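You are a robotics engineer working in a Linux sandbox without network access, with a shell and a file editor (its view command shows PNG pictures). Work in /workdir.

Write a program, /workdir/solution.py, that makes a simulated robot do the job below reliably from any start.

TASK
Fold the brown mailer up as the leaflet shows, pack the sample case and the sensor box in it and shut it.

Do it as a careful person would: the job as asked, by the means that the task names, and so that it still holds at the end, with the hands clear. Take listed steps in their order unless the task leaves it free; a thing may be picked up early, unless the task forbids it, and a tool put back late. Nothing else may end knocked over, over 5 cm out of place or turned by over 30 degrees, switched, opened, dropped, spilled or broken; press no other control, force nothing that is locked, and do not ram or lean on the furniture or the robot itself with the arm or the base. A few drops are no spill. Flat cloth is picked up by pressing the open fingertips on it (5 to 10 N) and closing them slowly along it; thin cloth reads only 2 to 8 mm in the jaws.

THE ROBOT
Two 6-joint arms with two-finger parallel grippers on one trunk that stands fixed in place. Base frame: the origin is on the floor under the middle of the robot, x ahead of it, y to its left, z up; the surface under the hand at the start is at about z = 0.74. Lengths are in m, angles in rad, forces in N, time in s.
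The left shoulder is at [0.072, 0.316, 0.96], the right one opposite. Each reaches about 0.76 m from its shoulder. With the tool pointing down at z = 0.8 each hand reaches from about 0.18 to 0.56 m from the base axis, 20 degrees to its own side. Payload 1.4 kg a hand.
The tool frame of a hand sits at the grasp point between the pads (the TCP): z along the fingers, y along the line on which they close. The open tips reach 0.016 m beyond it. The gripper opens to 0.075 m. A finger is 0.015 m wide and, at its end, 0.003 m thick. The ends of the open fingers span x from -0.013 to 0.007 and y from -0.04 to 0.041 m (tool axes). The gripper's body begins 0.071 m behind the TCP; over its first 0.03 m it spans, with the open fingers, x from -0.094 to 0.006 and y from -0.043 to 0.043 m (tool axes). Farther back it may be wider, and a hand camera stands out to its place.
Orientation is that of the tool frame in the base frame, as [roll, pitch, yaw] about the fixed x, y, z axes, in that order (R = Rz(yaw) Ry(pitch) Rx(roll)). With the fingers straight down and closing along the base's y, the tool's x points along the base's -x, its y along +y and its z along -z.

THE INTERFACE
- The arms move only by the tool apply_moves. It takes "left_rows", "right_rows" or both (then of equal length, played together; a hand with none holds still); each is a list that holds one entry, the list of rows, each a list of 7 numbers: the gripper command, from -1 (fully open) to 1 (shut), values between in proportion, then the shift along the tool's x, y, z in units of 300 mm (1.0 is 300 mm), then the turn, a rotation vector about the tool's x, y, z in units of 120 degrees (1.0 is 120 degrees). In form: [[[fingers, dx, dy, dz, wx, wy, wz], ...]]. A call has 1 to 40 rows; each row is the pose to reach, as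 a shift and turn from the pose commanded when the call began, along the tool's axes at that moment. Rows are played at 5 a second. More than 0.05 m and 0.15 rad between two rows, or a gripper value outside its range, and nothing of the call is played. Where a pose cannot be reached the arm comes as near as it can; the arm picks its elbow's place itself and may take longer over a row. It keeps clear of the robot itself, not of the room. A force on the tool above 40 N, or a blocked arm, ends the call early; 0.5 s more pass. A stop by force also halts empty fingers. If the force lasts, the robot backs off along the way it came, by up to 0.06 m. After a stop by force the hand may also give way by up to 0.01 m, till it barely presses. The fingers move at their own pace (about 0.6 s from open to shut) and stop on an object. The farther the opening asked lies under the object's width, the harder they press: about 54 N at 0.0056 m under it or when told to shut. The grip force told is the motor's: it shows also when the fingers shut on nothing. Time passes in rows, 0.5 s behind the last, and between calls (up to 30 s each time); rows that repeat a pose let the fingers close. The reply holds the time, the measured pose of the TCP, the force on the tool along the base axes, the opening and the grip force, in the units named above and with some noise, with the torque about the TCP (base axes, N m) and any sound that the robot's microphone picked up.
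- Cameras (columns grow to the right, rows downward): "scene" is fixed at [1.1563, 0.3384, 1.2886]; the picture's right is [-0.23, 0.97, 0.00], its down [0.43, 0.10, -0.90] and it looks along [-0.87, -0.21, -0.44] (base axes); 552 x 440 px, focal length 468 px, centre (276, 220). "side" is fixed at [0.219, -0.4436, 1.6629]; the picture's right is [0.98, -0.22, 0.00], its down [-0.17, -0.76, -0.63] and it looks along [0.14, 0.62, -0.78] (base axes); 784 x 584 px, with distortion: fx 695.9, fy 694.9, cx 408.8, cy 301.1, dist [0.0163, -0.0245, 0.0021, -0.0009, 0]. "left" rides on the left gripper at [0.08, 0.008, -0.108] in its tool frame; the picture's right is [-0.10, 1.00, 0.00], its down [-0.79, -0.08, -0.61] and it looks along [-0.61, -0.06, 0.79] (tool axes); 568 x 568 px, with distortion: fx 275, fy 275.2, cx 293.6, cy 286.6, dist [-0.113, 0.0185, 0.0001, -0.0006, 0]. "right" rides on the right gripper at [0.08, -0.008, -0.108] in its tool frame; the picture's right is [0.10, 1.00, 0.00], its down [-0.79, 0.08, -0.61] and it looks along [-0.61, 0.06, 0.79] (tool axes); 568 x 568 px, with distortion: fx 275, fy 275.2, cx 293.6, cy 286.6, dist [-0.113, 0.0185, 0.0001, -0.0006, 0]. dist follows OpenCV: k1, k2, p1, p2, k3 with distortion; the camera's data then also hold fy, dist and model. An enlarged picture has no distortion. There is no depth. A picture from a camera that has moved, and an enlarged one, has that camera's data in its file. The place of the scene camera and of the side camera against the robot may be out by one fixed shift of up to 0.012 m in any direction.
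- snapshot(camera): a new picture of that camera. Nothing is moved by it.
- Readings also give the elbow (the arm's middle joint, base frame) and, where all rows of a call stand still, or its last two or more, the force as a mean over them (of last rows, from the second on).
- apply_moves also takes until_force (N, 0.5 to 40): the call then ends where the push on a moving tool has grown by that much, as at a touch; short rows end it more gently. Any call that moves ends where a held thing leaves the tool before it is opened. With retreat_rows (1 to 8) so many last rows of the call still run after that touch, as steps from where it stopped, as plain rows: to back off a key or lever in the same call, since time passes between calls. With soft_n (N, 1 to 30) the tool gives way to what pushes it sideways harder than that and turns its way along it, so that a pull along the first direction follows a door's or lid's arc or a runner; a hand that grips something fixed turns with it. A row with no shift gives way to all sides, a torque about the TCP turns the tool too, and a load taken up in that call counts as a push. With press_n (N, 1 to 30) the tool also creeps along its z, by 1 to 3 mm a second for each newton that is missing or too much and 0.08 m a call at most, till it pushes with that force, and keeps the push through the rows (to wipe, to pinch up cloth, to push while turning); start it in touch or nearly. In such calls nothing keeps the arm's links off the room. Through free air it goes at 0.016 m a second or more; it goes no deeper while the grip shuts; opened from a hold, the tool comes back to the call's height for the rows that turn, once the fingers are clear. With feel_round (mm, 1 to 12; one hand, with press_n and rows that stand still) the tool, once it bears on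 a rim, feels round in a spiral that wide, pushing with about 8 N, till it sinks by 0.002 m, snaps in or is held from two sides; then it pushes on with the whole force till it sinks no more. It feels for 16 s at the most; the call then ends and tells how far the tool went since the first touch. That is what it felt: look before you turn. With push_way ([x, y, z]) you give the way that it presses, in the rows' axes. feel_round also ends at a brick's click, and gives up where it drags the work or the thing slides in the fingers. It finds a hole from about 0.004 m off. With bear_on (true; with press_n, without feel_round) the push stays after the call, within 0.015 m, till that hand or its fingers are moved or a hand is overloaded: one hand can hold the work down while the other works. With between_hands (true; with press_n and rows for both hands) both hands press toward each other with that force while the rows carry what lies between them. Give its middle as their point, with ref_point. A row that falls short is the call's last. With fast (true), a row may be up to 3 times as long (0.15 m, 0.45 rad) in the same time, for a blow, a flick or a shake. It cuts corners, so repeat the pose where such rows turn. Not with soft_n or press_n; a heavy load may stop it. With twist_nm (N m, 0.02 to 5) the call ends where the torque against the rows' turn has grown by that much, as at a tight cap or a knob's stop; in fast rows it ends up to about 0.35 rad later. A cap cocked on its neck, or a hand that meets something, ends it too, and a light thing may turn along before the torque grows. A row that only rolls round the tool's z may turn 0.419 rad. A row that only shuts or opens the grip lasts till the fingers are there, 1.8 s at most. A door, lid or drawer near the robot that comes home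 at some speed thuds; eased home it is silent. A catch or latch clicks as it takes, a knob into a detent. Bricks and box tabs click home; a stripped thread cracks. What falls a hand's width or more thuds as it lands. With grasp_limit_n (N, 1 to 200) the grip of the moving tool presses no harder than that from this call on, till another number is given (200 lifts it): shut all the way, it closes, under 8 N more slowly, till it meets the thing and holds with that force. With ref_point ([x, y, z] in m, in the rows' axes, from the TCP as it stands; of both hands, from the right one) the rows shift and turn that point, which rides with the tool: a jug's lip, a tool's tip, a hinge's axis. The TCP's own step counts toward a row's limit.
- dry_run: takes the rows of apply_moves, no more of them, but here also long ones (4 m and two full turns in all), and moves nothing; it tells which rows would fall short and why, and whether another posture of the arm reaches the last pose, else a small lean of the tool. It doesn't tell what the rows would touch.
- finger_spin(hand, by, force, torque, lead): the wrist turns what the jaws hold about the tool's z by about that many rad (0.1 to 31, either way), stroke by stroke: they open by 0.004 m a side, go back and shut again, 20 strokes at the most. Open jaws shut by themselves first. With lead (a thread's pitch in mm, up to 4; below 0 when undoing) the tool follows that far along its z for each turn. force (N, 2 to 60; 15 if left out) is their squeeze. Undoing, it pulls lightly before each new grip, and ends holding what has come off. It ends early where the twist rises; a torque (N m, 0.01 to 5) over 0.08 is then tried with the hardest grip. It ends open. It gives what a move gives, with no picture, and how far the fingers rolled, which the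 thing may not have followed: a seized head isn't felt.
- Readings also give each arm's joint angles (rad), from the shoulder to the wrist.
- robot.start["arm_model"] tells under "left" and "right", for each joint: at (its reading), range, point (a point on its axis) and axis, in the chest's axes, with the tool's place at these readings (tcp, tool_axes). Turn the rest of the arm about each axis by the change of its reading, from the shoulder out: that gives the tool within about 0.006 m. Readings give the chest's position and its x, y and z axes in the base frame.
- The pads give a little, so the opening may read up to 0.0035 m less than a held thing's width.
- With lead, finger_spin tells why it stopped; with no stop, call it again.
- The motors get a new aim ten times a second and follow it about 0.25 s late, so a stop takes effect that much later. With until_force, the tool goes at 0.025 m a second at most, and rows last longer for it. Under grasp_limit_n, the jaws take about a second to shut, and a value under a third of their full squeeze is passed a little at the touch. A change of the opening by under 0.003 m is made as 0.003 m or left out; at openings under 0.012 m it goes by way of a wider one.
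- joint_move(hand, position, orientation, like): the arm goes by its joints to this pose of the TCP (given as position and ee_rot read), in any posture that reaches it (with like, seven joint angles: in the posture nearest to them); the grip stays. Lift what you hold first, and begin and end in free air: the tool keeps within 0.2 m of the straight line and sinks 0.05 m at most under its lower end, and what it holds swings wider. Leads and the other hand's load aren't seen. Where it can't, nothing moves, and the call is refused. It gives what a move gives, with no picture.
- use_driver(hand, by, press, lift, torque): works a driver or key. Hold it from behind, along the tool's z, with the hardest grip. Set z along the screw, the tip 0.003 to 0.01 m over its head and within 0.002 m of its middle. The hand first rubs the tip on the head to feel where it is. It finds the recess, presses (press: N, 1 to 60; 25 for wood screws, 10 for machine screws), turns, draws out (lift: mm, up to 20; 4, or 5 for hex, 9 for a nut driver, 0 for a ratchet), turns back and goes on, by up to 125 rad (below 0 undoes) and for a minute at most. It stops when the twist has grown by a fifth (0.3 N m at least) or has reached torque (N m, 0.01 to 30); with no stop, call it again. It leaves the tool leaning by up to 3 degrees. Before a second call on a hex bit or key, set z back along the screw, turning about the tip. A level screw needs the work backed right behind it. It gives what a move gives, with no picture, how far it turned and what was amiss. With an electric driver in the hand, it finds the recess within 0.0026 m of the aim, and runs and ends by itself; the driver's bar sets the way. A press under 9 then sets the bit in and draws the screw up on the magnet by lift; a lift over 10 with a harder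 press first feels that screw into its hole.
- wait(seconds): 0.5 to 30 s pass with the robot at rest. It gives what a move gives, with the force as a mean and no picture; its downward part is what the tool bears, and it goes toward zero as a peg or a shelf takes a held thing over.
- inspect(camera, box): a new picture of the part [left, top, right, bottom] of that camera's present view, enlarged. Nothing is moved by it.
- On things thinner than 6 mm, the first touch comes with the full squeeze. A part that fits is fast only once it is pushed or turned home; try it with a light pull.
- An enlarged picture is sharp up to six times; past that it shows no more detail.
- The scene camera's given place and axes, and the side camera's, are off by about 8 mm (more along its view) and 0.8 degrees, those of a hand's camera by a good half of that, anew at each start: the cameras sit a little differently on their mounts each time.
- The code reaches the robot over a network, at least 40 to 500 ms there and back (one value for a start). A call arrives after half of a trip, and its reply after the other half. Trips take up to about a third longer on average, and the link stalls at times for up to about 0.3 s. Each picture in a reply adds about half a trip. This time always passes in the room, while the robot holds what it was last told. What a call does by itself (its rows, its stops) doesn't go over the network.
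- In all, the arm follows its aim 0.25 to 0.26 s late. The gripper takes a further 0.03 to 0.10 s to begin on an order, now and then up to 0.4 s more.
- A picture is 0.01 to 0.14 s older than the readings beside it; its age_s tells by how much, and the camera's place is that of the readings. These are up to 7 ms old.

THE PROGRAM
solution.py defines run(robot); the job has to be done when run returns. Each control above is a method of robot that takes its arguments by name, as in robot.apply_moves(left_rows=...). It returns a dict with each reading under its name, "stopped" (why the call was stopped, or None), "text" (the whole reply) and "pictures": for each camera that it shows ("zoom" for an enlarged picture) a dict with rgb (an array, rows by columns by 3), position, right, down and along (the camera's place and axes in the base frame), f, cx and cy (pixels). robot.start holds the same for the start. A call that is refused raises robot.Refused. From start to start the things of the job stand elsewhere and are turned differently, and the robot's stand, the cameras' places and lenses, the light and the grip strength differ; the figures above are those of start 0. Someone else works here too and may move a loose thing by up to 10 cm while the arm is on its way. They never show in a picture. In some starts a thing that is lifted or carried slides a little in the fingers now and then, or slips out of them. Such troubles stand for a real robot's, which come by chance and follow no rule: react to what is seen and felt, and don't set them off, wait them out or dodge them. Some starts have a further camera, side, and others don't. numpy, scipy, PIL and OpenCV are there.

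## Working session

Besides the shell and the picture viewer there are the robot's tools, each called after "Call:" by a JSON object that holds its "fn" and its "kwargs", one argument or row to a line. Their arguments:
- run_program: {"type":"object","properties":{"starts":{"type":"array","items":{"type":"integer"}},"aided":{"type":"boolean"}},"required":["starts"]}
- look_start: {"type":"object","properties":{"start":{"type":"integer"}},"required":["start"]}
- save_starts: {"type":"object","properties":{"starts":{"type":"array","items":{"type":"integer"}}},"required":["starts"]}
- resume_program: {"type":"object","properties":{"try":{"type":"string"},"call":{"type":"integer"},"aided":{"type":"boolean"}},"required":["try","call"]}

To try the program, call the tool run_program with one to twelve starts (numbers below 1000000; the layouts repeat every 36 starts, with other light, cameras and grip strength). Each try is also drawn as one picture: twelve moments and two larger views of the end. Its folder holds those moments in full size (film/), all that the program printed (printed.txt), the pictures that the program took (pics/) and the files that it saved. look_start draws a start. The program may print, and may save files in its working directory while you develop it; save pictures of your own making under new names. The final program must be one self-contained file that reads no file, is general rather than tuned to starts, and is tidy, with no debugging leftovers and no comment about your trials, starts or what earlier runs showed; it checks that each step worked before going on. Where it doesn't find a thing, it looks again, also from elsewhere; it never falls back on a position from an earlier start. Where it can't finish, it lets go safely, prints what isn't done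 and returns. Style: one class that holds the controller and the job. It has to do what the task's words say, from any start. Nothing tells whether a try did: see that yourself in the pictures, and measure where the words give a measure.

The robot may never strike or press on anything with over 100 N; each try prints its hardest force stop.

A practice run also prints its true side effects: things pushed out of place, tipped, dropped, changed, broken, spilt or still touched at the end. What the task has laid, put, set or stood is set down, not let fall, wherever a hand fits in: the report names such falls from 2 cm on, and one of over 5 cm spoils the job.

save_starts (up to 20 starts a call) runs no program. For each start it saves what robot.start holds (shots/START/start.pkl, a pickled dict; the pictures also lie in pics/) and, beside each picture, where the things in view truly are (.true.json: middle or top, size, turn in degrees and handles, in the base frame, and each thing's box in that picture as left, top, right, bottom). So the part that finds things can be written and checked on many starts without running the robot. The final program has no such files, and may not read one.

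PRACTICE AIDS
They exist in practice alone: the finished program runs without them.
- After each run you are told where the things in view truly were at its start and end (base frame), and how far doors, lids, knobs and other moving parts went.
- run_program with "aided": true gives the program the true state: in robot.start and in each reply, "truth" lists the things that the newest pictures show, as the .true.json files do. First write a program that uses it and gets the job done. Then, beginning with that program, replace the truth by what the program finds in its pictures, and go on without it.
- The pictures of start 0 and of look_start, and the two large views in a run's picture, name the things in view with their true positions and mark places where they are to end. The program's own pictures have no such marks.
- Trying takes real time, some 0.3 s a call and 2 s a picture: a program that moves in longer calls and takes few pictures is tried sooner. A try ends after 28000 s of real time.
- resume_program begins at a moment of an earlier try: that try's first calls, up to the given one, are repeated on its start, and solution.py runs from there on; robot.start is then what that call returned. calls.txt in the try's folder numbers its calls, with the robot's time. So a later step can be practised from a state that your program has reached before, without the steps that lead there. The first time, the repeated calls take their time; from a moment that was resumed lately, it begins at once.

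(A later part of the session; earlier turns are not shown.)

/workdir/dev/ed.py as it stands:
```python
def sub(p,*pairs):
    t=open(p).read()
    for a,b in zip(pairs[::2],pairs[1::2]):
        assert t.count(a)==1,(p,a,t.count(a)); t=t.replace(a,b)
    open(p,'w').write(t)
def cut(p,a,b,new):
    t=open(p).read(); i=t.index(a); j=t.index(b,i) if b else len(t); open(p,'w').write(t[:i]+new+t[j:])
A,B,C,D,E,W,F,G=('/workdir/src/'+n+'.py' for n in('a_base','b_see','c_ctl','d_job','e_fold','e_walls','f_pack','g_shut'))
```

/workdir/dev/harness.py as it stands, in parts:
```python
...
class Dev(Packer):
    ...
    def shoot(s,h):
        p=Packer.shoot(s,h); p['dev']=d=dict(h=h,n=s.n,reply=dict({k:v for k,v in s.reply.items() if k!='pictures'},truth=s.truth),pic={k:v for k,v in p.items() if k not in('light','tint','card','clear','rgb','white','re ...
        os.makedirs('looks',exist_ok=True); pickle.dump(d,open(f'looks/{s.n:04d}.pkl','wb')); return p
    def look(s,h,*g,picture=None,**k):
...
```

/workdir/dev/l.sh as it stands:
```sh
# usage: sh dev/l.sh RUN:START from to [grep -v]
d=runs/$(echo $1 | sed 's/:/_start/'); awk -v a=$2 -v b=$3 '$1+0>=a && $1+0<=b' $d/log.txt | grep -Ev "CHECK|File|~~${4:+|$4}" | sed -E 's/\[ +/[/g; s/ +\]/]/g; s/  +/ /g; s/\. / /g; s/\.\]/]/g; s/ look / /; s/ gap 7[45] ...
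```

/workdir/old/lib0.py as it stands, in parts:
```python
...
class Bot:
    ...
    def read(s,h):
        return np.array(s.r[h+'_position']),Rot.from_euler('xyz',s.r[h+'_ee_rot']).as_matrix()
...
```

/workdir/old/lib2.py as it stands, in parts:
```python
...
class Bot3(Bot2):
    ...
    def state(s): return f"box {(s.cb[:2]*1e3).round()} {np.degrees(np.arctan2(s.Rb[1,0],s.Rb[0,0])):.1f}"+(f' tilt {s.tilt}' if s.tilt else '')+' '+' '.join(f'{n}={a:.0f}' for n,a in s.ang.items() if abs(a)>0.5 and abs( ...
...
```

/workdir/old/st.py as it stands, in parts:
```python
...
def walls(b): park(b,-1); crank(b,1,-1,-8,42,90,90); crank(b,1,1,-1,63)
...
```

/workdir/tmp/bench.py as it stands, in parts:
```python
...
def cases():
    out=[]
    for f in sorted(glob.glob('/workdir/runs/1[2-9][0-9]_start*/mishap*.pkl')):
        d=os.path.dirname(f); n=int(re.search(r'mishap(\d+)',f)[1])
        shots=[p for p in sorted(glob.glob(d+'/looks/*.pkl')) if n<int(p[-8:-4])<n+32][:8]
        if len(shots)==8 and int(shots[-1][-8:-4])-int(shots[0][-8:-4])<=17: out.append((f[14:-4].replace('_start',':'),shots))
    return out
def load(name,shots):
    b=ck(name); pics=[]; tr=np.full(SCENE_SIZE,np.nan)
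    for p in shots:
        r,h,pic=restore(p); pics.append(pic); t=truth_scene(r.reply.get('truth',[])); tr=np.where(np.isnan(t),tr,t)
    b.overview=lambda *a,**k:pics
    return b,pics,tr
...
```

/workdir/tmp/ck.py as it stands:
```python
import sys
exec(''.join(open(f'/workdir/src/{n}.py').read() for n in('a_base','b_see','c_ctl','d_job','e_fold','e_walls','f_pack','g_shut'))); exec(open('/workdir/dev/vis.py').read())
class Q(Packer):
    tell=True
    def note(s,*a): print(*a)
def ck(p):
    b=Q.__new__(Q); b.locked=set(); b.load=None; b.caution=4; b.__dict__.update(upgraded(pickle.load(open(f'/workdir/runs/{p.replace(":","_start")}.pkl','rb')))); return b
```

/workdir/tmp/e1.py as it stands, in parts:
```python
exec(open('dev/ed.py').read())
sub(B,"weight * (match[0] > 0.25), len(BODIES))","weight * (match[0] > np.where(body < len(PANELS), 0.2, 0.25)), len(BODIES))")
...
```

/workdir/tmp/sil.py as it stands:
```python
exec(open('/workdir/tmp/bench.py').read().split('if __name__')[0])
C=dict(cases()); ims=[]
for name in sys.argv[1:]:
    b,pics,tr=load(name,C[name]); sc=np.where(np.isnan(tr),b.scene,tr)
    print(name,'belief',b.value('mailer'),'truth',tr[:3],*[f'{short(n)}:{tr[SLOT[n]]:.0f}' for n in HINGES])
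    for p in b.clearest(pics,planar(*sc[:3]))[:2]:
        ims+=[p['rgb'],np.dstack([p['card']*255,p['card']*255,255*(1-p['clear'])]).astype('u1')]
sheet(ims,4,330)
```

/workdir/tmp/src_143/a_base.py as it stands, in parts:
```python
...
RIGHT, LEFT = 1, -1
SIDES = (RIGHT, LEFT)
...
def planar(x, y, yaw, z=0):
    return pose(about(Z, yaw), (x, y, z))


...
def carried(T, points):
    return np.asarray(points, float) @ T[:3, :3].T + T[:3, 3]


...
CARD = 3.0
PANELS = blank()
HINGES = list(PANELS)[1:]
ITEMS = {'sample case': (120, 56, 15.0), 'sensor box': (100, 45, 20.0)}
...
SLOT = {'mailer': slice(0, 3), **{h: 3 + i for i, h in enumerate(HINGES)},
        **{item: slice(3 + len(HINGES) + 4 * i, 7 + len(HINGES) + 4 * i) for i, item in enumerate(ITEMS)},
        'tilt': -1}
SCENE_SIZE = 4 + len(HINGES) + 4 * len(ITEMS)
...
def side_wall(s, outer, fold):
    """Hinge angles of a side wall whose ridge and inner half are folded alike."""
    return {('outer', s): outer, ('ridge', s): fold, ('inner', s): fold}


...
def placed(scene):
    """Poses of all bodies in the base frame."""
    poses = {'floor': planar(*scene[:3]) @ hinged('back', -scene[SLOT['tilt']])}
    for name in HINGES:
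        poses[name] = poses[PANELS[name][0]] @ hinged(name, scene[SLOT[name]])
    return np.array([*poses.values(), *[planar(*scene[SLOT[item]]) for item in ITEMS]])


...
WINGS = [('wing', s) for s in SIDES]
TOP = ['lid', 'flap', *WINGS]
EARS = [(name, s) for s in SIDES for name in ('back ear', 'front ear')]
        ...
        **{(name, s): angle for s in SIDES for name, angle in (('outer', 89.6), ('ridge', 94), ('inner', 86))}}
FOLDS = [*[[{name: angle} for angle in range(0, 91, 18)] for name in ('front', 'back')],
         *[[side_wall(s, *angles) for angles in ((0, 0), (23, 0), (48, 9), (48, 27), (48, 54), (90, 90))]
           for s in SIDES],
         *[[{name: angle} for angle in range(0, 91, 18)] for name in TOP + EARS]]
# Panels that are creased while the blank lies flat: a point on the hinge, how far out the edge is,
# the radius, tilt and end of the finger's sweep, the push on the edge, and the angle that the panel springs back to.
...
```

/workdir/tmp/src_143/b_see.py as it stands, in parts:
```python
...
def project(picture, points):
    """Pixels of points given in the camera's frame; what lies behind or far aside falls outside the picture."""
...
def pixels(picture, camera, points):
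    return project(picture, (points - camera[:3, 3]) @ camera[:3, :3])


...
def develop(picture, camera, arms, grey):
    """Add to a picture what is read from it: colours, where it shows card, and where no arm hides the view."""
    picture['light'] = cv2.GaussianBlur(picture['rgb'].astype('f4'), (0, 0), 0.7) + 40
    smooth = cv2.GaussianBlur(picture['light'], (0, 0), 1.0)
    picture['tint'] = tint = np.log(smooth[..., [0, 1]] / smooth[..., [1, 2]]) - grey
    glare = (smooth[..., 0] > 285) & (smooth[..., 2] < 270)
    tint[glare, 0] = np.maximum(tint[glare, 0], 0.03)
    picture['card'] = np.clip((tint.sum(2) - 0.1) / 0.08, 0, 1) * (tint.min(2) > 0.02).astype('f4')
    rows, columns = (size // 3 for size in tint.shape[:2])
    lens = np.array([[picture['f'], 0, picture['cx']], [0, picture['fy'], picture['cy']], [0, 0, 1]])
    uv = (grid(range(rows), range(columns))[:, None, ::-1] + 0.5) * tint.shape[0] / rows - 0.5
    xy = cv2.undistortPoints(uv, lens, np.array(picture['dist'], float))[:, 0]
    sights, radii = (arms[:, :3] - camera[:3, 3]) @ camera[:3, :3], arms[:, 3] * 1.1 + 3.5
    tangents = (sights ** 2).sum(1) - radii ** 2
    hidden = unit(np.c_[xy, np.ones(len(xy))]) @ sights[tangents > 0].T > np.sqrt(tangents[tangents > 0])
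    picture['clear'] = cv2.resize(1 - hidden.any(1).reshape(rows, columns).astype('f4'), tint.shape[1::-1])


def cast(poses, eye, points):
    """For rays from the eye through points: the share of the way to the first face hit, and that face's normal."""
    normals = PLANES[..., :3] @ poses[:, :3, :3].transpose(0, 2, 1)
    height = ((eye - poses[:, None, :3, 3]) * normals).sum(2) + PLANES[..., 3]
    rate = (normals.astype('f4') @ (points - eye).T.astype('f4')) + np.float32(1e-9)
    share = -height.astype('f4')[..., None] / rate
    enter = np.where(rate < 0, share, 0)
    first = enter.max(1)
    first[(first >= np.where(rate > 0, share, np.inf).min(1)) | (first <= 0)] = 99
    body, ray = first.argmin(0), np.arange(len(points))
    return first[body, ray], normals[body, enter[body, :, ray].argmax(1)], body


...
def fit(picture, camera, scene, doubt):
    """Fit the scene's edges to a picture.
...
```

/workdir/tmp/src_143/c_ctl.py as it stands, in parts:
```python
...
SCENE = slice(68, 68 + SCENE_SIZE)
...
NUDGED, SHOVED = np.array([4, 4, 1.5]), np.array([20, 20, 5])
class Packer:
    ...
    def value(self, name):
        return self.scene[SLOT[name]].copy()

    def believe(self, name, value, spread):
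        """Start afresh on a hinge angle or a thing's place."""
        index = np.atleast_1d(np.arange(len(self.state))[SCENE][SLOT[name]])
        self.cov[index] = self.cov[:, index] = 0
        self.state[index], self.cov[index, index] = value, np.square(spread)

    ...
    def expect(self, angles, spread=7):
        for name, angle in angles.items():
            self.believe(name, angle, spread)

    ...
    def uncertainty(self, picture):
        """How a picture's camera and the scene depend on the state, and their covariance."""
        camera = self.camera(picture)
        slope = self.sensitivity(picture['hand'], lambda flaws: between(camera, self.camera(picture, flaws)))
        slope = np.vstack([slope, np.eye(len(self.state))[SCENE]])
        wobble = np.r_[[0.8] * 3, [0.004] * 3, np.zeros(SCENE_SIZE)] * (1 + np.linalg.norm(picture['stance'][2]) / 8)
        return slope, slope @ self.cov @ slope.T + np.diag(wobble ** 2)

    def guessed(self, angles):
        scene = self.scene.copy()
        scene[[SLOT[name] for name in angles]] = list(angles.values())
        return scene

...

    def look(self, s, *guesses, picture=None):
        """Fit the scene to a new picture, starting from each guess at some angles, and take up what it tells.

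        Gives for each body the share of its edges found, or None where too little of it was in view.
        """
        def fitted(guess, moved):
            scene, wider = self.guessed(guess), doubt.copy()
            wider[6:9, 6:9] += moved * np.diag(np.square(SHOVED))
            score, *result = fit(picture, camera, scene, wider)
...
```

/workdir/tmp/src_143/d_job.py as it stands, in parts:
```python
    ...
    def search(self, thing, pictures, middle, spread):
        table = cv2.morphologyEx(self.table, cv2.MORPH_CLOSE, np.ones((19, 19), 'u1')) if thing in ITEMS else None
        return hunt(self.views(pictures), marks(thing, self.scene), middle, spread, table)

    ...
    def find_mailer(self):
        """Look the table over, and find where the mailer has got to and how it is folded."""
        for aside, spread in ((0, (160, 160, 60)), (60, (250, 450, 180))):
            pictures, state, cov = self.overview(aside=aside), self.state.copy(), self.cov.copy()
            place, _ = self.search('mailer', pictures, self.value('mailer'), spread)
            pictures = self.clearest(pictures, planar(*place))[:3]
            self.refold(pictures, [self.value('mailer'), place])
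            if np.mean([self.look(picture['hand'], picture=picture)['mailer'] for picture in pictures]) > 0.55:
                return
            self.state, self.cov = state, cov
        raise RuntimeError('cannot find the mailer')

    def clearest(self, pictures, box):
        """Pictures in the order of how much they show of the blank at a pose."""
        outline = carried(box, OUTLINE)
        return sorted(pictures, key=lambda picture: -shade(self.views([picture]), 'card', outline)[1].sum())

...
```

View /workdir/tmp/a.png

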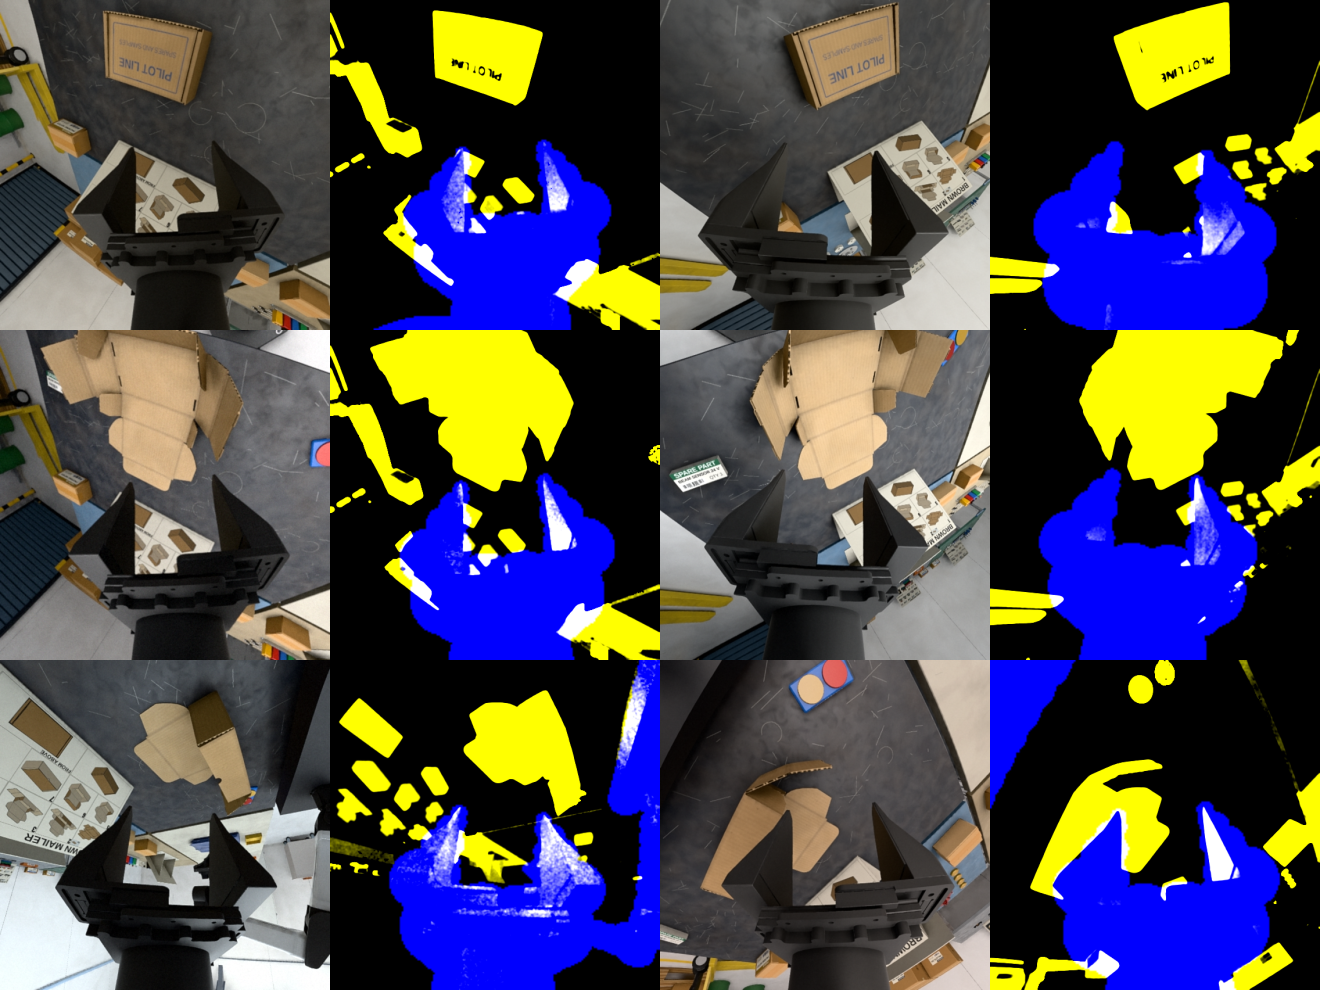

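```bash
cd /workdir && cat tmp/b0_?.txt | sort | awk 'NF>2' | cut -c1-130 | tail -n +20; cat tmp/b0_?.txt | wc -l; pgrep -f bench.py; sed -n '/^def project/,/^def /p' src/*.py | head -12; grep -n -E "^(PANELS|HINGES|TOP|EARS|WINGS|SIDE_WALLS|SLOT|TRAY|BODIES|OUTLINE)" -A1 src/a_base.py | cut -c1-150; sed -n '/^def side_wall/,/^def /p;/^def hinged/,/^def /p' src/a_base.py; sed -n '/^def hunt/,$p' src/b_see.py | head -22
```

```text
142:184/mishap302 99s  LOST
142:188/mishap302 51s tilt19
65
19043
19044
def project(picture, points):
    """Pixels of points given in the camera's frame; what lies behind or far aside falls outside the picture."""
    xy = points[..., :2] / np.maximum(points[..., 2:], 1e-3)
    x, y = xy[..., 0], xy[..., 1]
    k1, k2, p1, p2, _ = picture.get('dist', [0] * 5)
    r2 = np.minimum(x * x + y * y, 4)
    scale = 1 + r2 * (k1 + r2 * k2) + 2 * (p1 * y + p2 * x)
    return np.stack([picture['f'] * (x * scale + p2 * r2) + picture['cx'],
                     picture.get('fy', picture['f']) * (y * scale + p1 * r2) + picture['cy']], -1)


def mounted(picture):
248:PANELS = blank()
249:HINGES = list(PANELS)[1:]
250-ITEMS = {'sample case': (120, 56, 15.0), 'sensor box': (100, 45, 20.0)}
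251:BODIES = [*PANELS, *ITEMS]
252-# The scene is one vector: the mailer's x, y and yaw, its hinge angles, each item's x, y, yaw and z,
--
254:SLOT = {'mailer': slice(0, 3), **{h: 3 + i for i, h in enumerate(HINGES)},
255-        **{item: slice(3 + len(HINGES) + 4 * i, 7 + len(HINGES) + 4 * i) for i, item in enumerate(ITEMS)},
--
317:OUTLINE = EDGES[(EDGES[:, 0] < len(PANELS)) & (EDGES[:, 3] == 0), 1:4][::4]
318-PIVOT = np.array([0, 60, 0])
--
322:WINGS = [('wing', s) for s in SIDES]
323:TOP = ['lid', 'flap', *WINGS]
324:EARS = [(name, s) for s in SIDES for name in ('back ear', 'front ear')]
325:SIDE_WALLS = [(name, s) for s in SIDES for name in ('outer', 'ridge', 'inner')]
326:TRAY = {'front': 89.3, 'back': 89.3, **dict.fromkeys(EARS, 89.6),
327-        **{(name, s): angle for s in SIDES for name, angle in (('outer', 89.6), ('ridge', 94), ('inner', 86))}}
def side_wall(s, outer, fold):
    """Hinge angles of a side wall whose ridge and inner half are folded alike."""
    return {('outer', s): outer, ('ridge', s): fold, ('inner', s): fold}


def hinged(name, angle):
def hinged(name, angle):
    _, (x, y), (u, v), _ = PANELS[name]
    R, pivot = about((v, -u, 0), angle), np.array([x, y, CARD / 2])
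    return pose(R, pivot - R @ pivot)


def placed(scene):
def hunt(views, marked, middle, spread, table=None):
    """The x, y and yaw within `spread` of `middle` at which the marks fit the views best, and how well."""
    def score(places):
        cos, sin = polar(places[:, 2:])
        total = 0 if table is None else np.minimum(sample(table, table_cell(places[:, :2])) / 20 - 1, 0)
        for points, colour, weight in marked:
            x, y, z = points.T
            world = np.stack([places[:, :1] + cos * x - sin * y, places[:, 1:2] + sin * x + cos * y, z + 0 * cos], -1)
            found, seen = shade(views, colour, world.astype('f4'))
            total = total + weight * ((found + 0.03) / (seen + 0.1)).mean(1)
        return total

    rng = np.random.default_rng(0)
    places = middle + rng.uniform(-1, 1, (8000, 3)) * spread
    for size in (16, 9, 5, 2.5):
        best = places[np.argsort(-score(places))[:int(6 * size)]]
        scatter = rng.normal(size=(25 * len(best), 3)) * [size, size, size / 2]
        places = np.vstack([best, np.repeat(best, 25, 0) + scatter])
    scores = score(places)
    return places[scores.argmax()], scores.max()
```

```bash
cd /workdir && pkill -f bench.py; python3 - <<'Q'
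exec(open('dev/ed.py').read())
sub(A,'''FOLDS = [*[[{name: angle} for angle in range(0, 91, 18)] for name in ('front', 'back')],
''','''FOLDS = [[{'back': angle, 'tilt': tipped * angle} for angle in range(0, 91, 9) for tipped in range(1 + (9 < angle < 50))],
         [{'front': angle} for angle in range(0, 91, 18)],
         [dict(zip(TOP, (lid, flap, wing, wing))) for lid, flap, wing in (
             (0, 0, 0), (0, 45, 0), (12, 45, 55), (38, 45, 88), (38, 72, 88), (56, 54, 88), (75, 90, 89), (90, 90, 89))],
''',
'''PIVOT = np.array([0, 60, 0])
''','''FACES = [np.c_[outline, np.full(len(outline), CARD / 2)] for *_, outline in PANELS.values()]
PIVOT = np.array([0, 60, 0])
''')
sub(B,'''def cast(poses, eye, points):''','''def likeness(views, scene):
    """By how much the part of the mailer's silhouette that lies on card outweighs the rest, in some views."""
    faces, total = [carried(T, face) for T, face in zip(placed(scene), FACES)], 0
    for picture, camera in views:
        covered = np.zeros(picture['votes'].shape, 'u1')
        uv = np.clip(pixels(picture, camera, np.vstack(faces)) - 1.5, -2000, 2000).astype('i4')
        for polygon in np.split(uv, np.cumsum([len(face) for face in faces[:-1]])):
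            cv2.fillPoly(covered, [polygon], 1, shift=2)
        total += picture['votes'][covered > 0].sum()
    return total / 6


def cast(poses, eye, points):''',
'''tint.shape[1::-1])

''','''tint.shape[1::-1])
    votes = picture['clear'] * (picture['card'] - 0.5)
    picture['votes'] = cv2.resize(votes, None, fx=0.25, fy=0.25, interpolation=cv2.INTER_AREA)

''')
cut(C,'    def guessed(self, angles):','    def look(self, s','''    def guessed(self, angles, scene=None):
        scene = (self.scene if scene is None else scene).copy()
        scene[[SLOT[name] for name in angles]] = list(angles.values())
        return scene

    @property
    def loose_folds(self):
        return [guesses for guesses in FOLDS if not self.locked & set(guesses[0])]

    def outlined(self, views, place):
        """Starting from a place, move and fold the mailer till its silhouette fits; gives the fit and the scene."""
        def merit(scene):
            return likeness(views, scene) - abs(scene - self.scene)[3:].sum() / 10

        scene = np.r_[place, self.scene[3:]]
        for size in (12, 8, 4, 2):
            for step in np.eye(SCENE_SIZE)[:3] * [[size], [size], [size / 2]]:
                scene = max((scene + k * step for k in range(-3, 4)), key=merit)
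            for guesses in self.loose_folds:
                scene = max(scene, *[self.guessed(guess, scene) for guess in guesses], key=merit)
        return merit(scene), scene

    def refold(self, pictures, places):
        """Find the mailer near one of some places by its silhouette, then each loose fold by its edges as well."""
        def fitted(guess):
            scene = self.guessed(guess)
            scores, changes, *_ = zip(*[fit(picture, camera, scene, doubt) for picture, camera, doubt in best])
            index = [0, 1, 2, *[SLOT[name] for name in guess]]
            scene[index] += np.mean(changes, 0)[6:][index]
            return sum(scores) + likeness(views, scene), scene

        views = self.views(pictures)
        self.state[SCENE] = max((self.outlined(views, place) for place in places), key=by_score)[1]
        self.expect({name: self.value(name) for name in HINGES if name not in self.locked}, 6)
        self.believe('mailer', self.value('mailer'), SHOVED / 2)
        self.believe('tilt', self.value('tilt'), 2)
        best = [(picture, self.camera(picture), self.uncertainty(picture)[1])
                for picture in self.clearest(pictures, self.box)[:3]]
        for guesses in self.loose_folds:
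            least = likeness(views, self.scene) - 15
            rivals = [guess for guess in guesses if likeness(views, self.guessed(guess)) > least]
            kept, scene = fitted({name: self.value(name) for name in guesses[0]})
            self.state[SCENE] = max([(kept + 3, scene), *map(fitted, rivals)], key=by_score)[1]
        if self.value('tilt') < 8:
            self.believe('tilt', 0, 0.01)

''')
sub(D,'''            pictures = self.clearest(pictures, planar(*place))[:3]
            self.refold(pictures, [self.value('mailer'), place])
''','''            self.refold(pictures, [self.value('mailer'), place])
            pictures = self.clearest(pictures, self.box)[:3]
''')
sub('/workdir/dev/harness.py',"'card','clear',","'card','clear','votes',")
Q
sed -n 326,330p src/a_base.py | cut -c1-100; (python3 tmp/bench.py 0 2 '142:(183|184|188|207|203)|128:12[569]|131:134/mishap266' > tmp/b1_0.txt 2>&1 & python3 tmp/bench.py 1 2 '142:(183|184|188|207|203)|128:12[569]|131:134/mishap266' > tmp/b1_1.txt 2>&1; wait); sort tmp/b1_?.txt | cut -c1-130
```

```text
SIDE_WALLS = [(name, s) for s in SIDES for name in ('outer', 'ridge', 'inner')]
TRAY = {'front': 89.3, 'back': 89.3, **dict.fromkeys(EARS, 89.6),
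        **{(name, s): angle for s in SIDES for name, angle in (('outer', 89.6), ('ridge', 94), ('inn
FOLDS = [[{'back': angle, 'tilt': tipped * angle} for angle in range(0, 91, 9) for tipped in range(1
         [{'front': angle} for angle in range(0, 91, 18)],
128:125/mishap199 41s  LOST
128:125/mishap239 49s  LOST
128:125/mishap277 42s  LOST
128:126/mishap174 15s 
128:126/mishap199 15s 
128:126/mishap224 18s 
128:129/mishap414 5s  rw=77!89 lw=34!89
128:129/mishap443 5s  rw=72!89
128:129/mishap472 4s  lid=95!83
131:134/mishap266 40s  LOST
142:183/mishap114 12s 
142:183/mishap226 14s 
142:183/mishap381 4s 
142:183/mishap460 11s 
142:183/mishap525 5s  lw=32!89
142:183/mishap554 4s  rw=77!89 lw=76!89
142:184/mishap114 14s 
142:184/mishap232 15s tilt21
142:184/mishap264 18s tilt22
142:184/mishap302 18s tilt22
142:188/mishap302 16s tilt19
142:188/mishap449 4s 
142:188/mishap579 4s  lw=76!89
142:188/mishap608 5s  rw=70!89 lw=76!89
142:188/mishap635 4s  rw=70!89 lw=76!89
142:188/mishap95 13s 
142:203/mishap276 16s tilt21
142:203/mishap392 18s 
142:203/mishap519 18s  rr=15!41 ri=38!12 li=11!38
142:203/mishap76 18s  rbe=57!0 ro=72!-0 rr=31!-0 ri=30!-0 lfe=39!0 lbe=97!0 lw=87!0
142:207/mishap203 15s 
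142:207/mishap489 7s  lw=36!86
142:207/mishap520 7s  rw=12!86
142:207/mishap559 7s 
142:207/mishap89 18s  ro=58!0 rr=53!0 ri=51!0
```

```bash
cd /workdir && python3 tmp/sil.py 142:203/mishap76 142:207/mishap89 128:125/mishap199 | cut -c1-200
```

```text
142:203/mishap76 belief [ 307.61  144.46 -178.67] truth [ 307.  146. -179.] front:-0 back:-0 lid:0 flap:0 rfe:0 rbe:0 ro:-0 rr:-0 ri:-0 rw:0 lfe:0 lbe:0 lo:-0 lr:0 li:0 lw:0
142:207/mishap89 belief [ 416.9    51.23 -149.22] truth [ 419.   52. -149.] front:-0 back:-0 lid:0 flap:-0 rfe:0 rbe:0 ro:0 rr:0 ri:0 rw:0 lfe:0 lbe:66 lo:-0 lr:-0 li:-0 lw:0
128:125/mishap199 belief [411.62   2.32 -88.6 ] truth [ 427. -342. -178.] front:32 back:22 lid:-1 flap:1 rfe:66 rbe:62 ro:45 rr:5 ri:10 rw:1 lfe:-7 lbe:60 lo:-8 lr:4 li:9 lw:1
```

View /workdir/tmp/a.png

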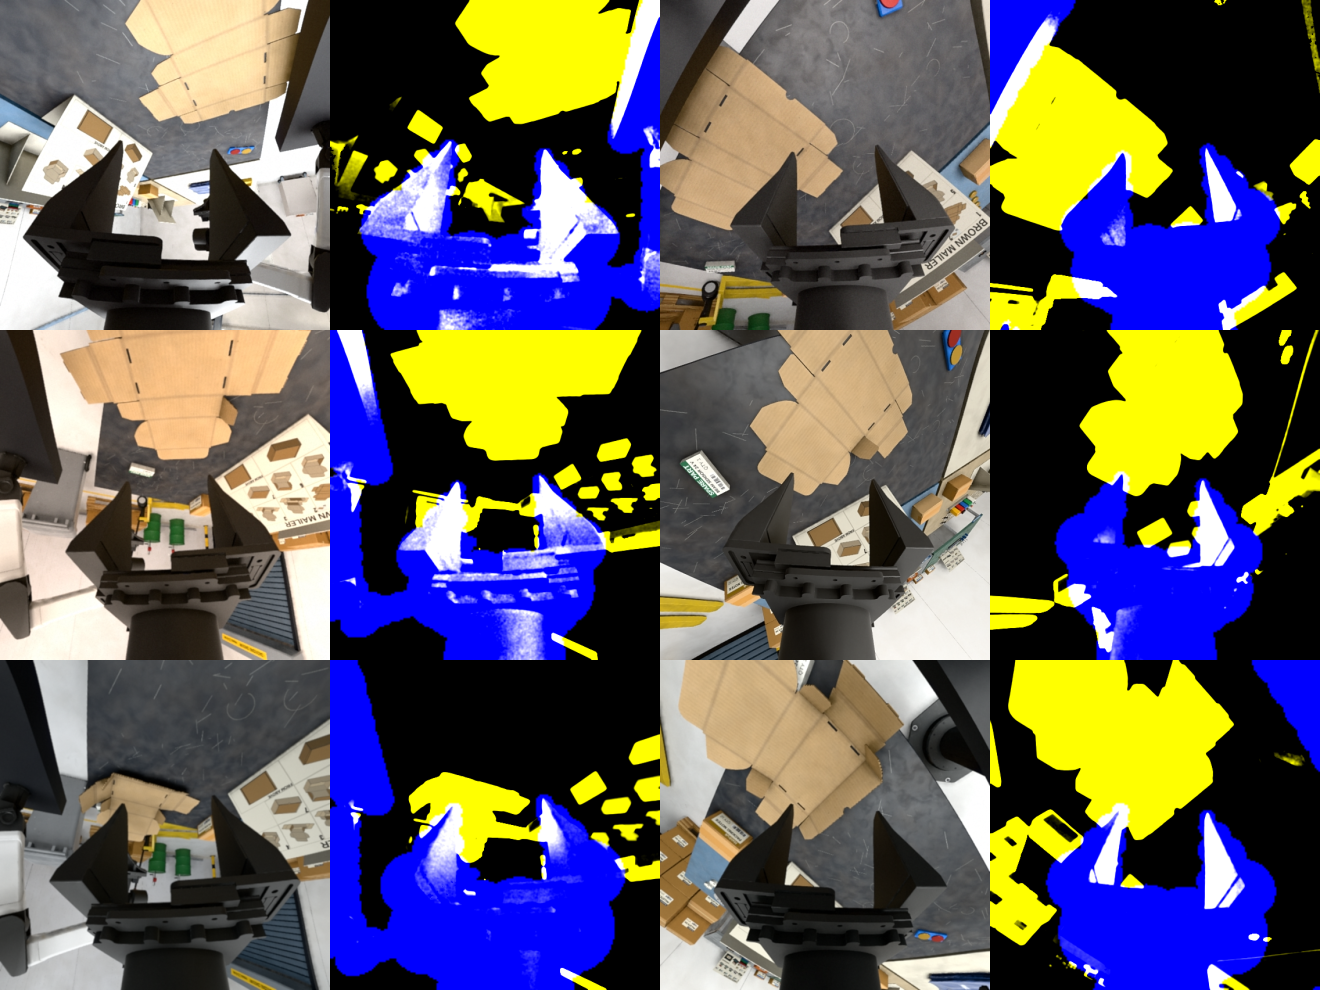

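```bash
cd /workdir && cat > tmp/sil2.py <<'E'
exec(open('/workdir/tmp/bench.py').read().split('if __name__')[0])
C=dict(cases())
for name in sys.argv[1:]:
    b,pics,tr=load(name,C[name]); sc=np.where(np.isnan(tr),b.scene,tr); V=b.views(pics)
    wrong=b.guessed(side_wall(RIGHT,48,54),sc)
    for v in V:
        z=[((carried(T,f)-v[1][:3,3])@v[1][:3,:3]) for T,f in zip(placed(sc),FACES)]; z=np.vstack(z)
        print(round(likeness([v],sc)),round(likeness([v],wrong)),'min z',z[:,2].min().round(),'far aside',(np.hypot(z[:,0],z[:,1])>2*z[:,2]).sum())
E
python3 tmp/sil2.py 142:207/mishap89
```

```text
5 5 min z -62.0 far aside 92
128 96 min z 332.0 far aside 0
306 277 min z 162.0 far aside 5
282 270 min z 199.0 far aside 1
-715 8 min z -81.0 far aside 87
129 109 min z 335.0 far aside 0
310 285 min z 189.0 far aside 0
289 289 min z 207.0 far aside 1
```

```bash
cd /workdir && python3 - <<'Q'
exec(open('dev/ed.py').read())
cut(B,'def likeness(views, scene):','def cast(','''def likeness(views, scene):
    """By how much the part of the mailer's silhouette that lies on card outweighs the rest, in some views."""
    corners, total = np.vstack([carried(T, face) for T, face in zip(placed(scene), FACES)]), 0
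    for picture, camera in views:
        covered, points = np.zeros(picture['votes'].shape, 'u1'), (corners - camera[:3, 3]) @ camera[:3, :3]
        uv, first = (project(picture, points) - 1.5).clip(-9e3, 9e3).astype('i4'), 0
        for last in itertools.accumulate(map(len, FACES)):
            if points[first:last, 2].min() > 60:
                cv2.fillPoly(covered, [uv[first:last]], 1, shift=2)
            first = last
        total += picture['votes'][covered > 0].sum()
    return total / 6


''')
cut(A,'FOLDS = [[','# Panels that are creased','''# The ways in which the loose folds can come to rest, group by group. A lowered lid has its wings between the walls.
LIDS = [*itertools.product((0, 12), (0, 23, 45, 72), (0, 18, 36, 55)),
        *itertools.product((28, 38, 48, 58, 68), (45, 58, 72), [88]), (75, 90, 89), (90, 90, 89)]
FOLDS = [[{'back': angle, 'tilt': 0} for angle in range(0, 91, 18)] + [{'back': a, 'tilt': a} for a in (15, 25, 35)],
         [{'front': angle} for angle in range(0, 91, 18)],
         [{'lid': lid, 'flap': flap, **dict.fromkeys(WINGS, wing)} for lid, flap, wing in LIDS],
         *[[side_wall(s, *angles) for angles in ((0, 0), (23, 0), (48, 9), (48, 27), (48, 54), (90, 90))]
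           for s in SIDES],
         *[[{ear: angle} for angle in range(0, 91, 18)] for ear in EARS]]
''')
Q
(python3 tmp/bench.py 0 2 '^142|12[23]:|128:12[69]' > tmp/b1_0.txt 2>&1 & python3 tmp/bench.py 1 2 '^142|12[23]:|128:12[69]' > tmp/b1_1.txt 2>&1; wait); sort tmp/b1_?.txt | awk 'NF>2' | cut -c1-130; cat tmp/b1_?.txt | wc -l
```

```text
122:56/mishap213 14s  ro=55!42
122:65/mishap328 16s  ri=8!22
122:65/mishap422 16s  ri=10!22
123:65/mishap314 16s  li=7!22
123:65/mishap411 16s  li=5!21
128:126/mishap224 14s  rbe=33!66
128:129/mishap443 2s  rw=74!89
128:129/mishap472 2s  rw=73!89
142:180/mishap450 3s  rw=84!40 lw=72!55
142:181/mishap254 16s tilt18
142:183/mishap460 3s  rw=91!51 lw=88!55
142:184/mishap232 16s tilt21
142:184/mishap264 15s tilt22
142:184/mishap302 15s tilt22
142:188/mishap302 15s tilt19
142:203/mishap276 14s tilt21
142:203/mishap519 14s  rr=16!41 ri=38!12 li=18!38
142:207/mishap559 7s  box[ -1.4    0.16 179.65] lid=36!4 flap=51!72 rw=84!53 lw=81!54
142:212/mishap171 9s tilt21
69
```

```bash
cd /workdir && cat > tmp/sil3.py <<'E'
exec(open('/workdir/tmp/bench.py').read().split('if __name__')[0])
C=dict(cases())
top=lambda sc:np.round([*sc[:3],*[sc[SLOT[n]] for n in TOP]])
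for name in sys.argv[1:]:
    b,pics,tr=load(name,C[name]); sc=np.where(np.isnan(tr),b.scene,tr); V=b.views(pics)
    for it in ITEMS: sc[SLOT[it]]=b.value(it)
    print(name,'belief',top(b.scene),round(likeness(V,b.scene)),'truth',top(sc),round(likeness(V,sc)))
    place,_=b.search('mailer',pics,b.value('mailer'),(160,160,60))
    for p in (b.value('mailer'),place):
        m,s=b.outlined(V,p); print('  from',p.round(),top(s),round(m),round(likeness(V,s)))
    b.refold(pics,[b.value('mailer'),place]); print('  refold',top(b.scene),round(likeness(V,b.scene)))
    best=[(p,b.camera(p),b.uncertainty(p)[1]) for p in b.clearest(pics,b.box)[:3]]
    for s in (b.scene,sc): print('  edges',[round(fit(p,c,s,d)[0]) for p,c,d in best])
E
python3 tmp/sil3.py 142:180/mishap450 142:183/mishap460 142:207/mishap559
```

```text
142:180/mishap450 belief [410.   0. -90.  31.  44.  90.  90.] 149 truth [416.  -6. -86.  11.  45.  40.  55.] 463
  from [410.   0. -90.] [452.   0. -82.  28.  45.  88.  88.] 308 309
  from [419.  -5. -85.] [451.   1. -81.  28.  45.  88.  88.] 303 304
  refold [424.  -4. -86.  18.  43.  85.  84.] 393
  edges [53, 71, 55]
  edges [72, 85, 79]
142:183/mishap460 belief [410.   0. -90.  31.  44.  90.  90.] 233 truth [408.   3. -91.  13.  45.  51.  55.] 420
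  from [410.   0. -90.] [442.   8. -90.  31.  44.  90.  90.] 260 260
  from [411.   4. -91.] [437.   4. -90.  28.  45.  88.  88.] 275 276
  refold [411.   4. -90.  15.  45.  89.  88.] 385
  edges [58, 63, 45]
  edges [72, 84, 62]
142:207/mishap559 belief [406.  -2. -86.  36.  72.  90.  86.] 166 truth [409. -16. -83.   4.  72.  53.  54.] 476
  from [406.  -2. -86.] [442.  -6. -68.  28.  45.  88.  88.] 295 298
  from [413. -17. -82.] [437. -11. -64.  28.  45.  88.  88.] 301 304
  refold [436. -14. -64.  28.  44.  83.  90.] 301
  edges [-30, -21, -22]
  edges [62, 93, 78]
```

```bash
cd /workdir && python3 - <<'Q'
exec(open('dev/ed.py').read())
sub(C,'''        for size in (12, 8, 4, 2):
            for step in np.eye(SCENE_SIZE)[:3] * [[size], [size], [size / 2]]:
                scene = max((scene + k * step for k in range(-3, 4)), key=merit)
            for guesses in self.loose_folds:
                scene = max(scene, *[self.guessed(guess, scene) for guess in guesses], key=merit)
''','''        for size in (8, 6, 4, 2):
            for guesses in self.loose_folds:
                scene = max(scene, *[self.guessed(guess, scene) for guess in guesses], key=merit)
            for step in np.eye(SCENE_SIZE)[:3] * [[size], [size], [size / 2]]:
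                scene = max((scene + k * step for k in range(-3, 4)), key=merit)
''')
Q
(timeout 560 python3 tmp/bench.py 0 2 '^142|128:12[69]' > tmp/b1_0.txt 2>&1 & timeout 560 python3 tmp/bench.py 1 2 '^142|128:12[69]' > tmp/b1_1.txt 2>&1; wait); sort tmp/b1_?.txt | awk 'NF>2' | cut -c1-130; cat tmp/b1_?.txt | wc -l
```

```text
128:126/mishap224 12s  rbe=33!66
128:129/mishap443 2s  rw=74!89
128:129/mishap472 2s  rw=73!89
142:181/mishap254 18s tilt18
142:184/mishap232 15s tilt21
142:184/mishap264 14s tilt22
142:184/mishap302 14s tilt22
142:188/mishap302 14s tilt19
142:190/mishap284 14s  rfe=86!68
142:203/mishap276 14s tilt21
142:203/mishap519 14s  rr=16!41 ri=37!12 li=18!38
142:212/mishap171 10s tilt21
56
```

```bash
cd /workdir && W=170 sh dev/l.sh 142:184 226 268 "TIGHT|VIA|STOPPED" | cut -c1-170; echo; W=170 sh dev/l.sh 142:203 272 395 "TIGHT|VIA|STOPPED|^3[0-9]+ (ease|lift|bend|set)"
```

```text
228 press l err [3.9 2.3 3.6] gap 67.6 rfe:88 ro:46 lfe:92 lo:34
230 INJECTED ['fold_tray', 'stand_walls', 'crank', 'face', 'travel']
232 MISHAP injected ['f', 'fold_tray', 'f', 'stand_walls', 'crank', 'face', 'travel', 'go', 'move', 'play']
256 r 0.87 d[-0 -0.3 -0.2] box[370.2 -6.7 -90] e[-2.8 -0.7 0] front=56!53(0.8) rfe=68(0.9) ro=45(0.6) lfe=63!66(-) lo=41(0.9) TILT21
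256 l 0.85 d[0.2 -0.4 0] box[370.3 -6.5 -90] e[-2.7 -0.5 -0] rfe=66(-) lfe=68(1.0) lbe=59!63(1.0) TILT21
256 l 0.90 d[0 0.3 0] box[370.2 -6.5 -90] e[-2.8 -0.5 -0] front=52(1.0) lfe=72!66(-) TILT21
256 == fold_tray
263 l 0.50 d[0.5 4.8 0.1] box[370 -6.3 -89.1] e[-4 -0.3 0.9] front=85!53(0.8) back=-2(-) lfe=72!66(0.2) lo=48!40(-)
264 MISHAP the back wall is out of reach ['f', 'fold_tray', 'crease_wall', 'crank', 'crease_wall', 'crank']

272 r 0.79 d[-0.3 -0.7 -0.2] box[368.5 -9.4 -90.2] e[1.5 -2.4 -0.2] rfe=90(-) rbe=66(0.7) ro=49(0.7) lo=51!33(0.8)
274 pinch r err [-0.7 -1.9 -0.6] gap 2.0 box[366 -8 -91] rbe:74 lo:33
274 INJECTED ['fold_tray', 'stand_walls', 'crank', 'haul']
276 MISHAP injected ['f', 'fold_tray', 'f', 'stand_walls', 'crank', 'haul', 'move', 'play']
300 l 0.92 d[1.7 0.7 0.2] box[367.8 -6.7 -92.1] e[-4.2 1.3 -0.1] front=52(1.0) rfe=71!68(0.8) lfe=74!70(-) lo=41(1.0) TILT21
300 l 0.88 d[-1.5 -1.6 -0.2] box[368.7 -7.9 -92.3] e[-3.3 0.1 -0.3] front=55(0.8) rfe=67(-) li=8(0.9) TILT21
300 r 0.87 d[-0.6 -0.3 -0.1] box[368.6 -8.5 -92.2] e[-3.4 -0.5 -0.2] rbe=64(0.7) lfe=69(-) lbe=62!66(0.9) TILT21
300 == fold_tray
307 l 0.82 d[-2.3 2.5 -0.1] box[366.8 -10.7 -92] e[-0.2 -2.7 -0] front=51(1.0) rfe=70(0.7) lfe=72(0.7) lbe=58!66(1.0)
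310 r 0.79 d[0.9 1.5 0.2] box[365.5 -9.7 -92.1] e[-1.5 -1.7 -0.1] rbe=66(0.7)
312 pinch r err [-0.6 0.1 0.6] gap 2.0 box[368 -7 -93] rbe:74 lbe:66
313 top r err [0.2 -4 -0.8] gap 2.0 box[383 0 -89] back:89 rbe:92 lbe:85
319 r 0.73 d[2.7 -0.5 -0] box[398.7 2.5 -91.7] e[0.7 1.5 -0.7] back=35(0.8) ro=40!44(0.6) rr=7!4(1.0) ri=7!11(0.3) lfe=73!70(0.9) lbe=60!66(0.9)
319 == stand_walls
325 r 0.76 d[-2.2 -1.6 0.1] box[399.9 0.9 -91.4] e[1.9 -0.1 -0.4] ro=45(0.5) rr=8!4(-) ri=7!11(-) lfe=70(1.0) lbe=60!66(-)
328 swept r err [-7.3 11.6 9.2] box[398 1 -91] front:61 rr:4 ri:11 lbe:66
329 swept r err [-6.9 6 3] front:79 rfe:76 rr:4 ri:11 lfe:74 lbe:66
330 pinch r err [-1.8 6.9 10.4] gap 2.7 box[409 1 -87] front:63 rr:4 ri:11 lbe:66
331 up r err [-4.8 13 14.4] gap 2.6 front:89 rfe:86 rr:4 ri:11 lfe:85 lbe:66
335 hauled r err [-6.3 17.7 16.4] gap 2.7 box[386 -2 -90] front:89 rfe:85 ro:36 rr:4 ri:11 lfe:77 lbe:66 lo:14
337 hauled r err [0.3 -0.8 14.1] gap 2.6 box[366 -9 -89] front:90 rfe:86 ro:38 rr:4 ri:11 lfe:76 lbe:66 lo:9
339 l 0.85 d[-10.1 0.4 0.2] box[365.2 -10.1 -89.6] e[-0.8 -1.1 -0.6] front=91(0.9) rfe=84(-) ro=45!39(-) rr=8!4(-) ri=7!11(-) lfe=77(-) lbe=65(1.0) lo=11!8(-)
341 over l err [-0.4 -2.6 -3.3] gap 68.3 rfe:87 ro:40 rr:4 ri:11 lo:7
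346 press l err [3 1.7 4.3] gap 67.7 rfe:87 ro:40 rr:4 ri:11 lo:6
350 r 0.71 d[0.6 -1.5 0] box[365.7 -10.3 -89.1] e[-0.3 -1.3 -0.1] rfe=89(0.8) ro=41(0.6) rr=7!4(-) ri=7!11(1.0) lbe=63!66(0.8) lo=11!4(-)
352 pinch r err [-1.1 -2.6 -1.9] gap 2.0 rbe:75 rr:4 ri:11 lbe:66 lo:4
353 top r err [2.2 -4.4 -2] gap 2.0 box[362 -10 -91] back:92 rbe:90 rr:4 ri:11 lbe:66 lo:0
354 both l err [-5 0.8 -3.1] gap 68.1 back:92 rfe:86 rbe:90 rr:4 ri:11 lfe:60 lo:0
358 r 0.77 d[-0.2 4.9 -0.3] box[364.6 -10.6 -90.9] e[2.6 -0.6 0.1] front=86(1.0) back=89(0.9) rfe=83(0.6) rbe=86(0.8) rr=8!4(-) ri=6!11(0.7) lfe=94!61(-) lbe=73!64(-) lo=
358 WALLS 85.85 89.31 0
358 == latch 1
360 r 0.67 d[1.1 -0.1 -0.4] box[364.7 -9.5 -90.8] e[1.7 1.5 0.2] rr=9!4(0.0) ri=6!11(0.8) rw=3(0.2) lfe=94!61(-) lbe=74!64(0.6) lo=19!9(-)
363 upright r err [12.9 -4.6 -7.5] gap 50.4 rfe:91 rbe:90 ro:90 rr:14 ri:11 lfe:61 lbe:64 lo:8
364 level r err [8 3.3 -0.4] gap 51.0 box[364 6 -95] rfe:91 rbe:93 ro:91 rr:14 ri:11 lfe:64 lbe:70 lo:11
366 ridge r err [5.6 4 10.4] gap 52.0 rfe:92 rbe:97 ro:91 rr:15 ri:11 lfe:64 lbe:70 lo:11
367 past r err [12.6 -5.6 -6.4] gap 35.4 rfe:90 rbe:90 ro:90 ri:11 lfe:65 lbe:71 lo:10
368 deep r err [24.6 -7.2 3.1] gap 37.8 front:80 rfe:91 rbe:90 ro:90 rr:14 ri:13 lfe:65 lbe:71 lo:10
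370 grip 0.0 44.0
373 grip 0.0 44.0
376 grip 0.0 43.8
379 grip 0.0 44.6
382 24 r err [31.1 -9.5 -22.2] gap 0.0 front:80 rfe:90 rbe:90 ro:90 ri:15 lfe:65 lbe:71 lo:10
382 [-1.3, 2.0, 15.1] 43.4 3.56
385 > stopped in row 5 (left hand): the force on the tool passed its limit at 40 N (the readings are from after the stop); the commanded pose is now the measured one
385 EASED left
389 seat r err [32.1 -29.9 -50.8] gap 63.8 box[342 54 -92] front:51 back:62 rfe:69 rbe:72 ro:58 lfe:75 lbe:78 lo:68
389 [0.3, -0.6, 15.9]
392 r 0.04 d[0 0 0] box[364.7 -9.5 -90.8] e[22.7 -63.5 1.2] front=86!51(-) back=89!62(-) rfe=90!69(-) rbe=90!72(-) ro=90!58(-) rr=90(-) ri=90(-) lfe=94!75(-) lbe=74!78(-)
392 MISHAP the mailer is not where it was ['f', 'fold_tray', 'f', 'latch', 'sight']
```

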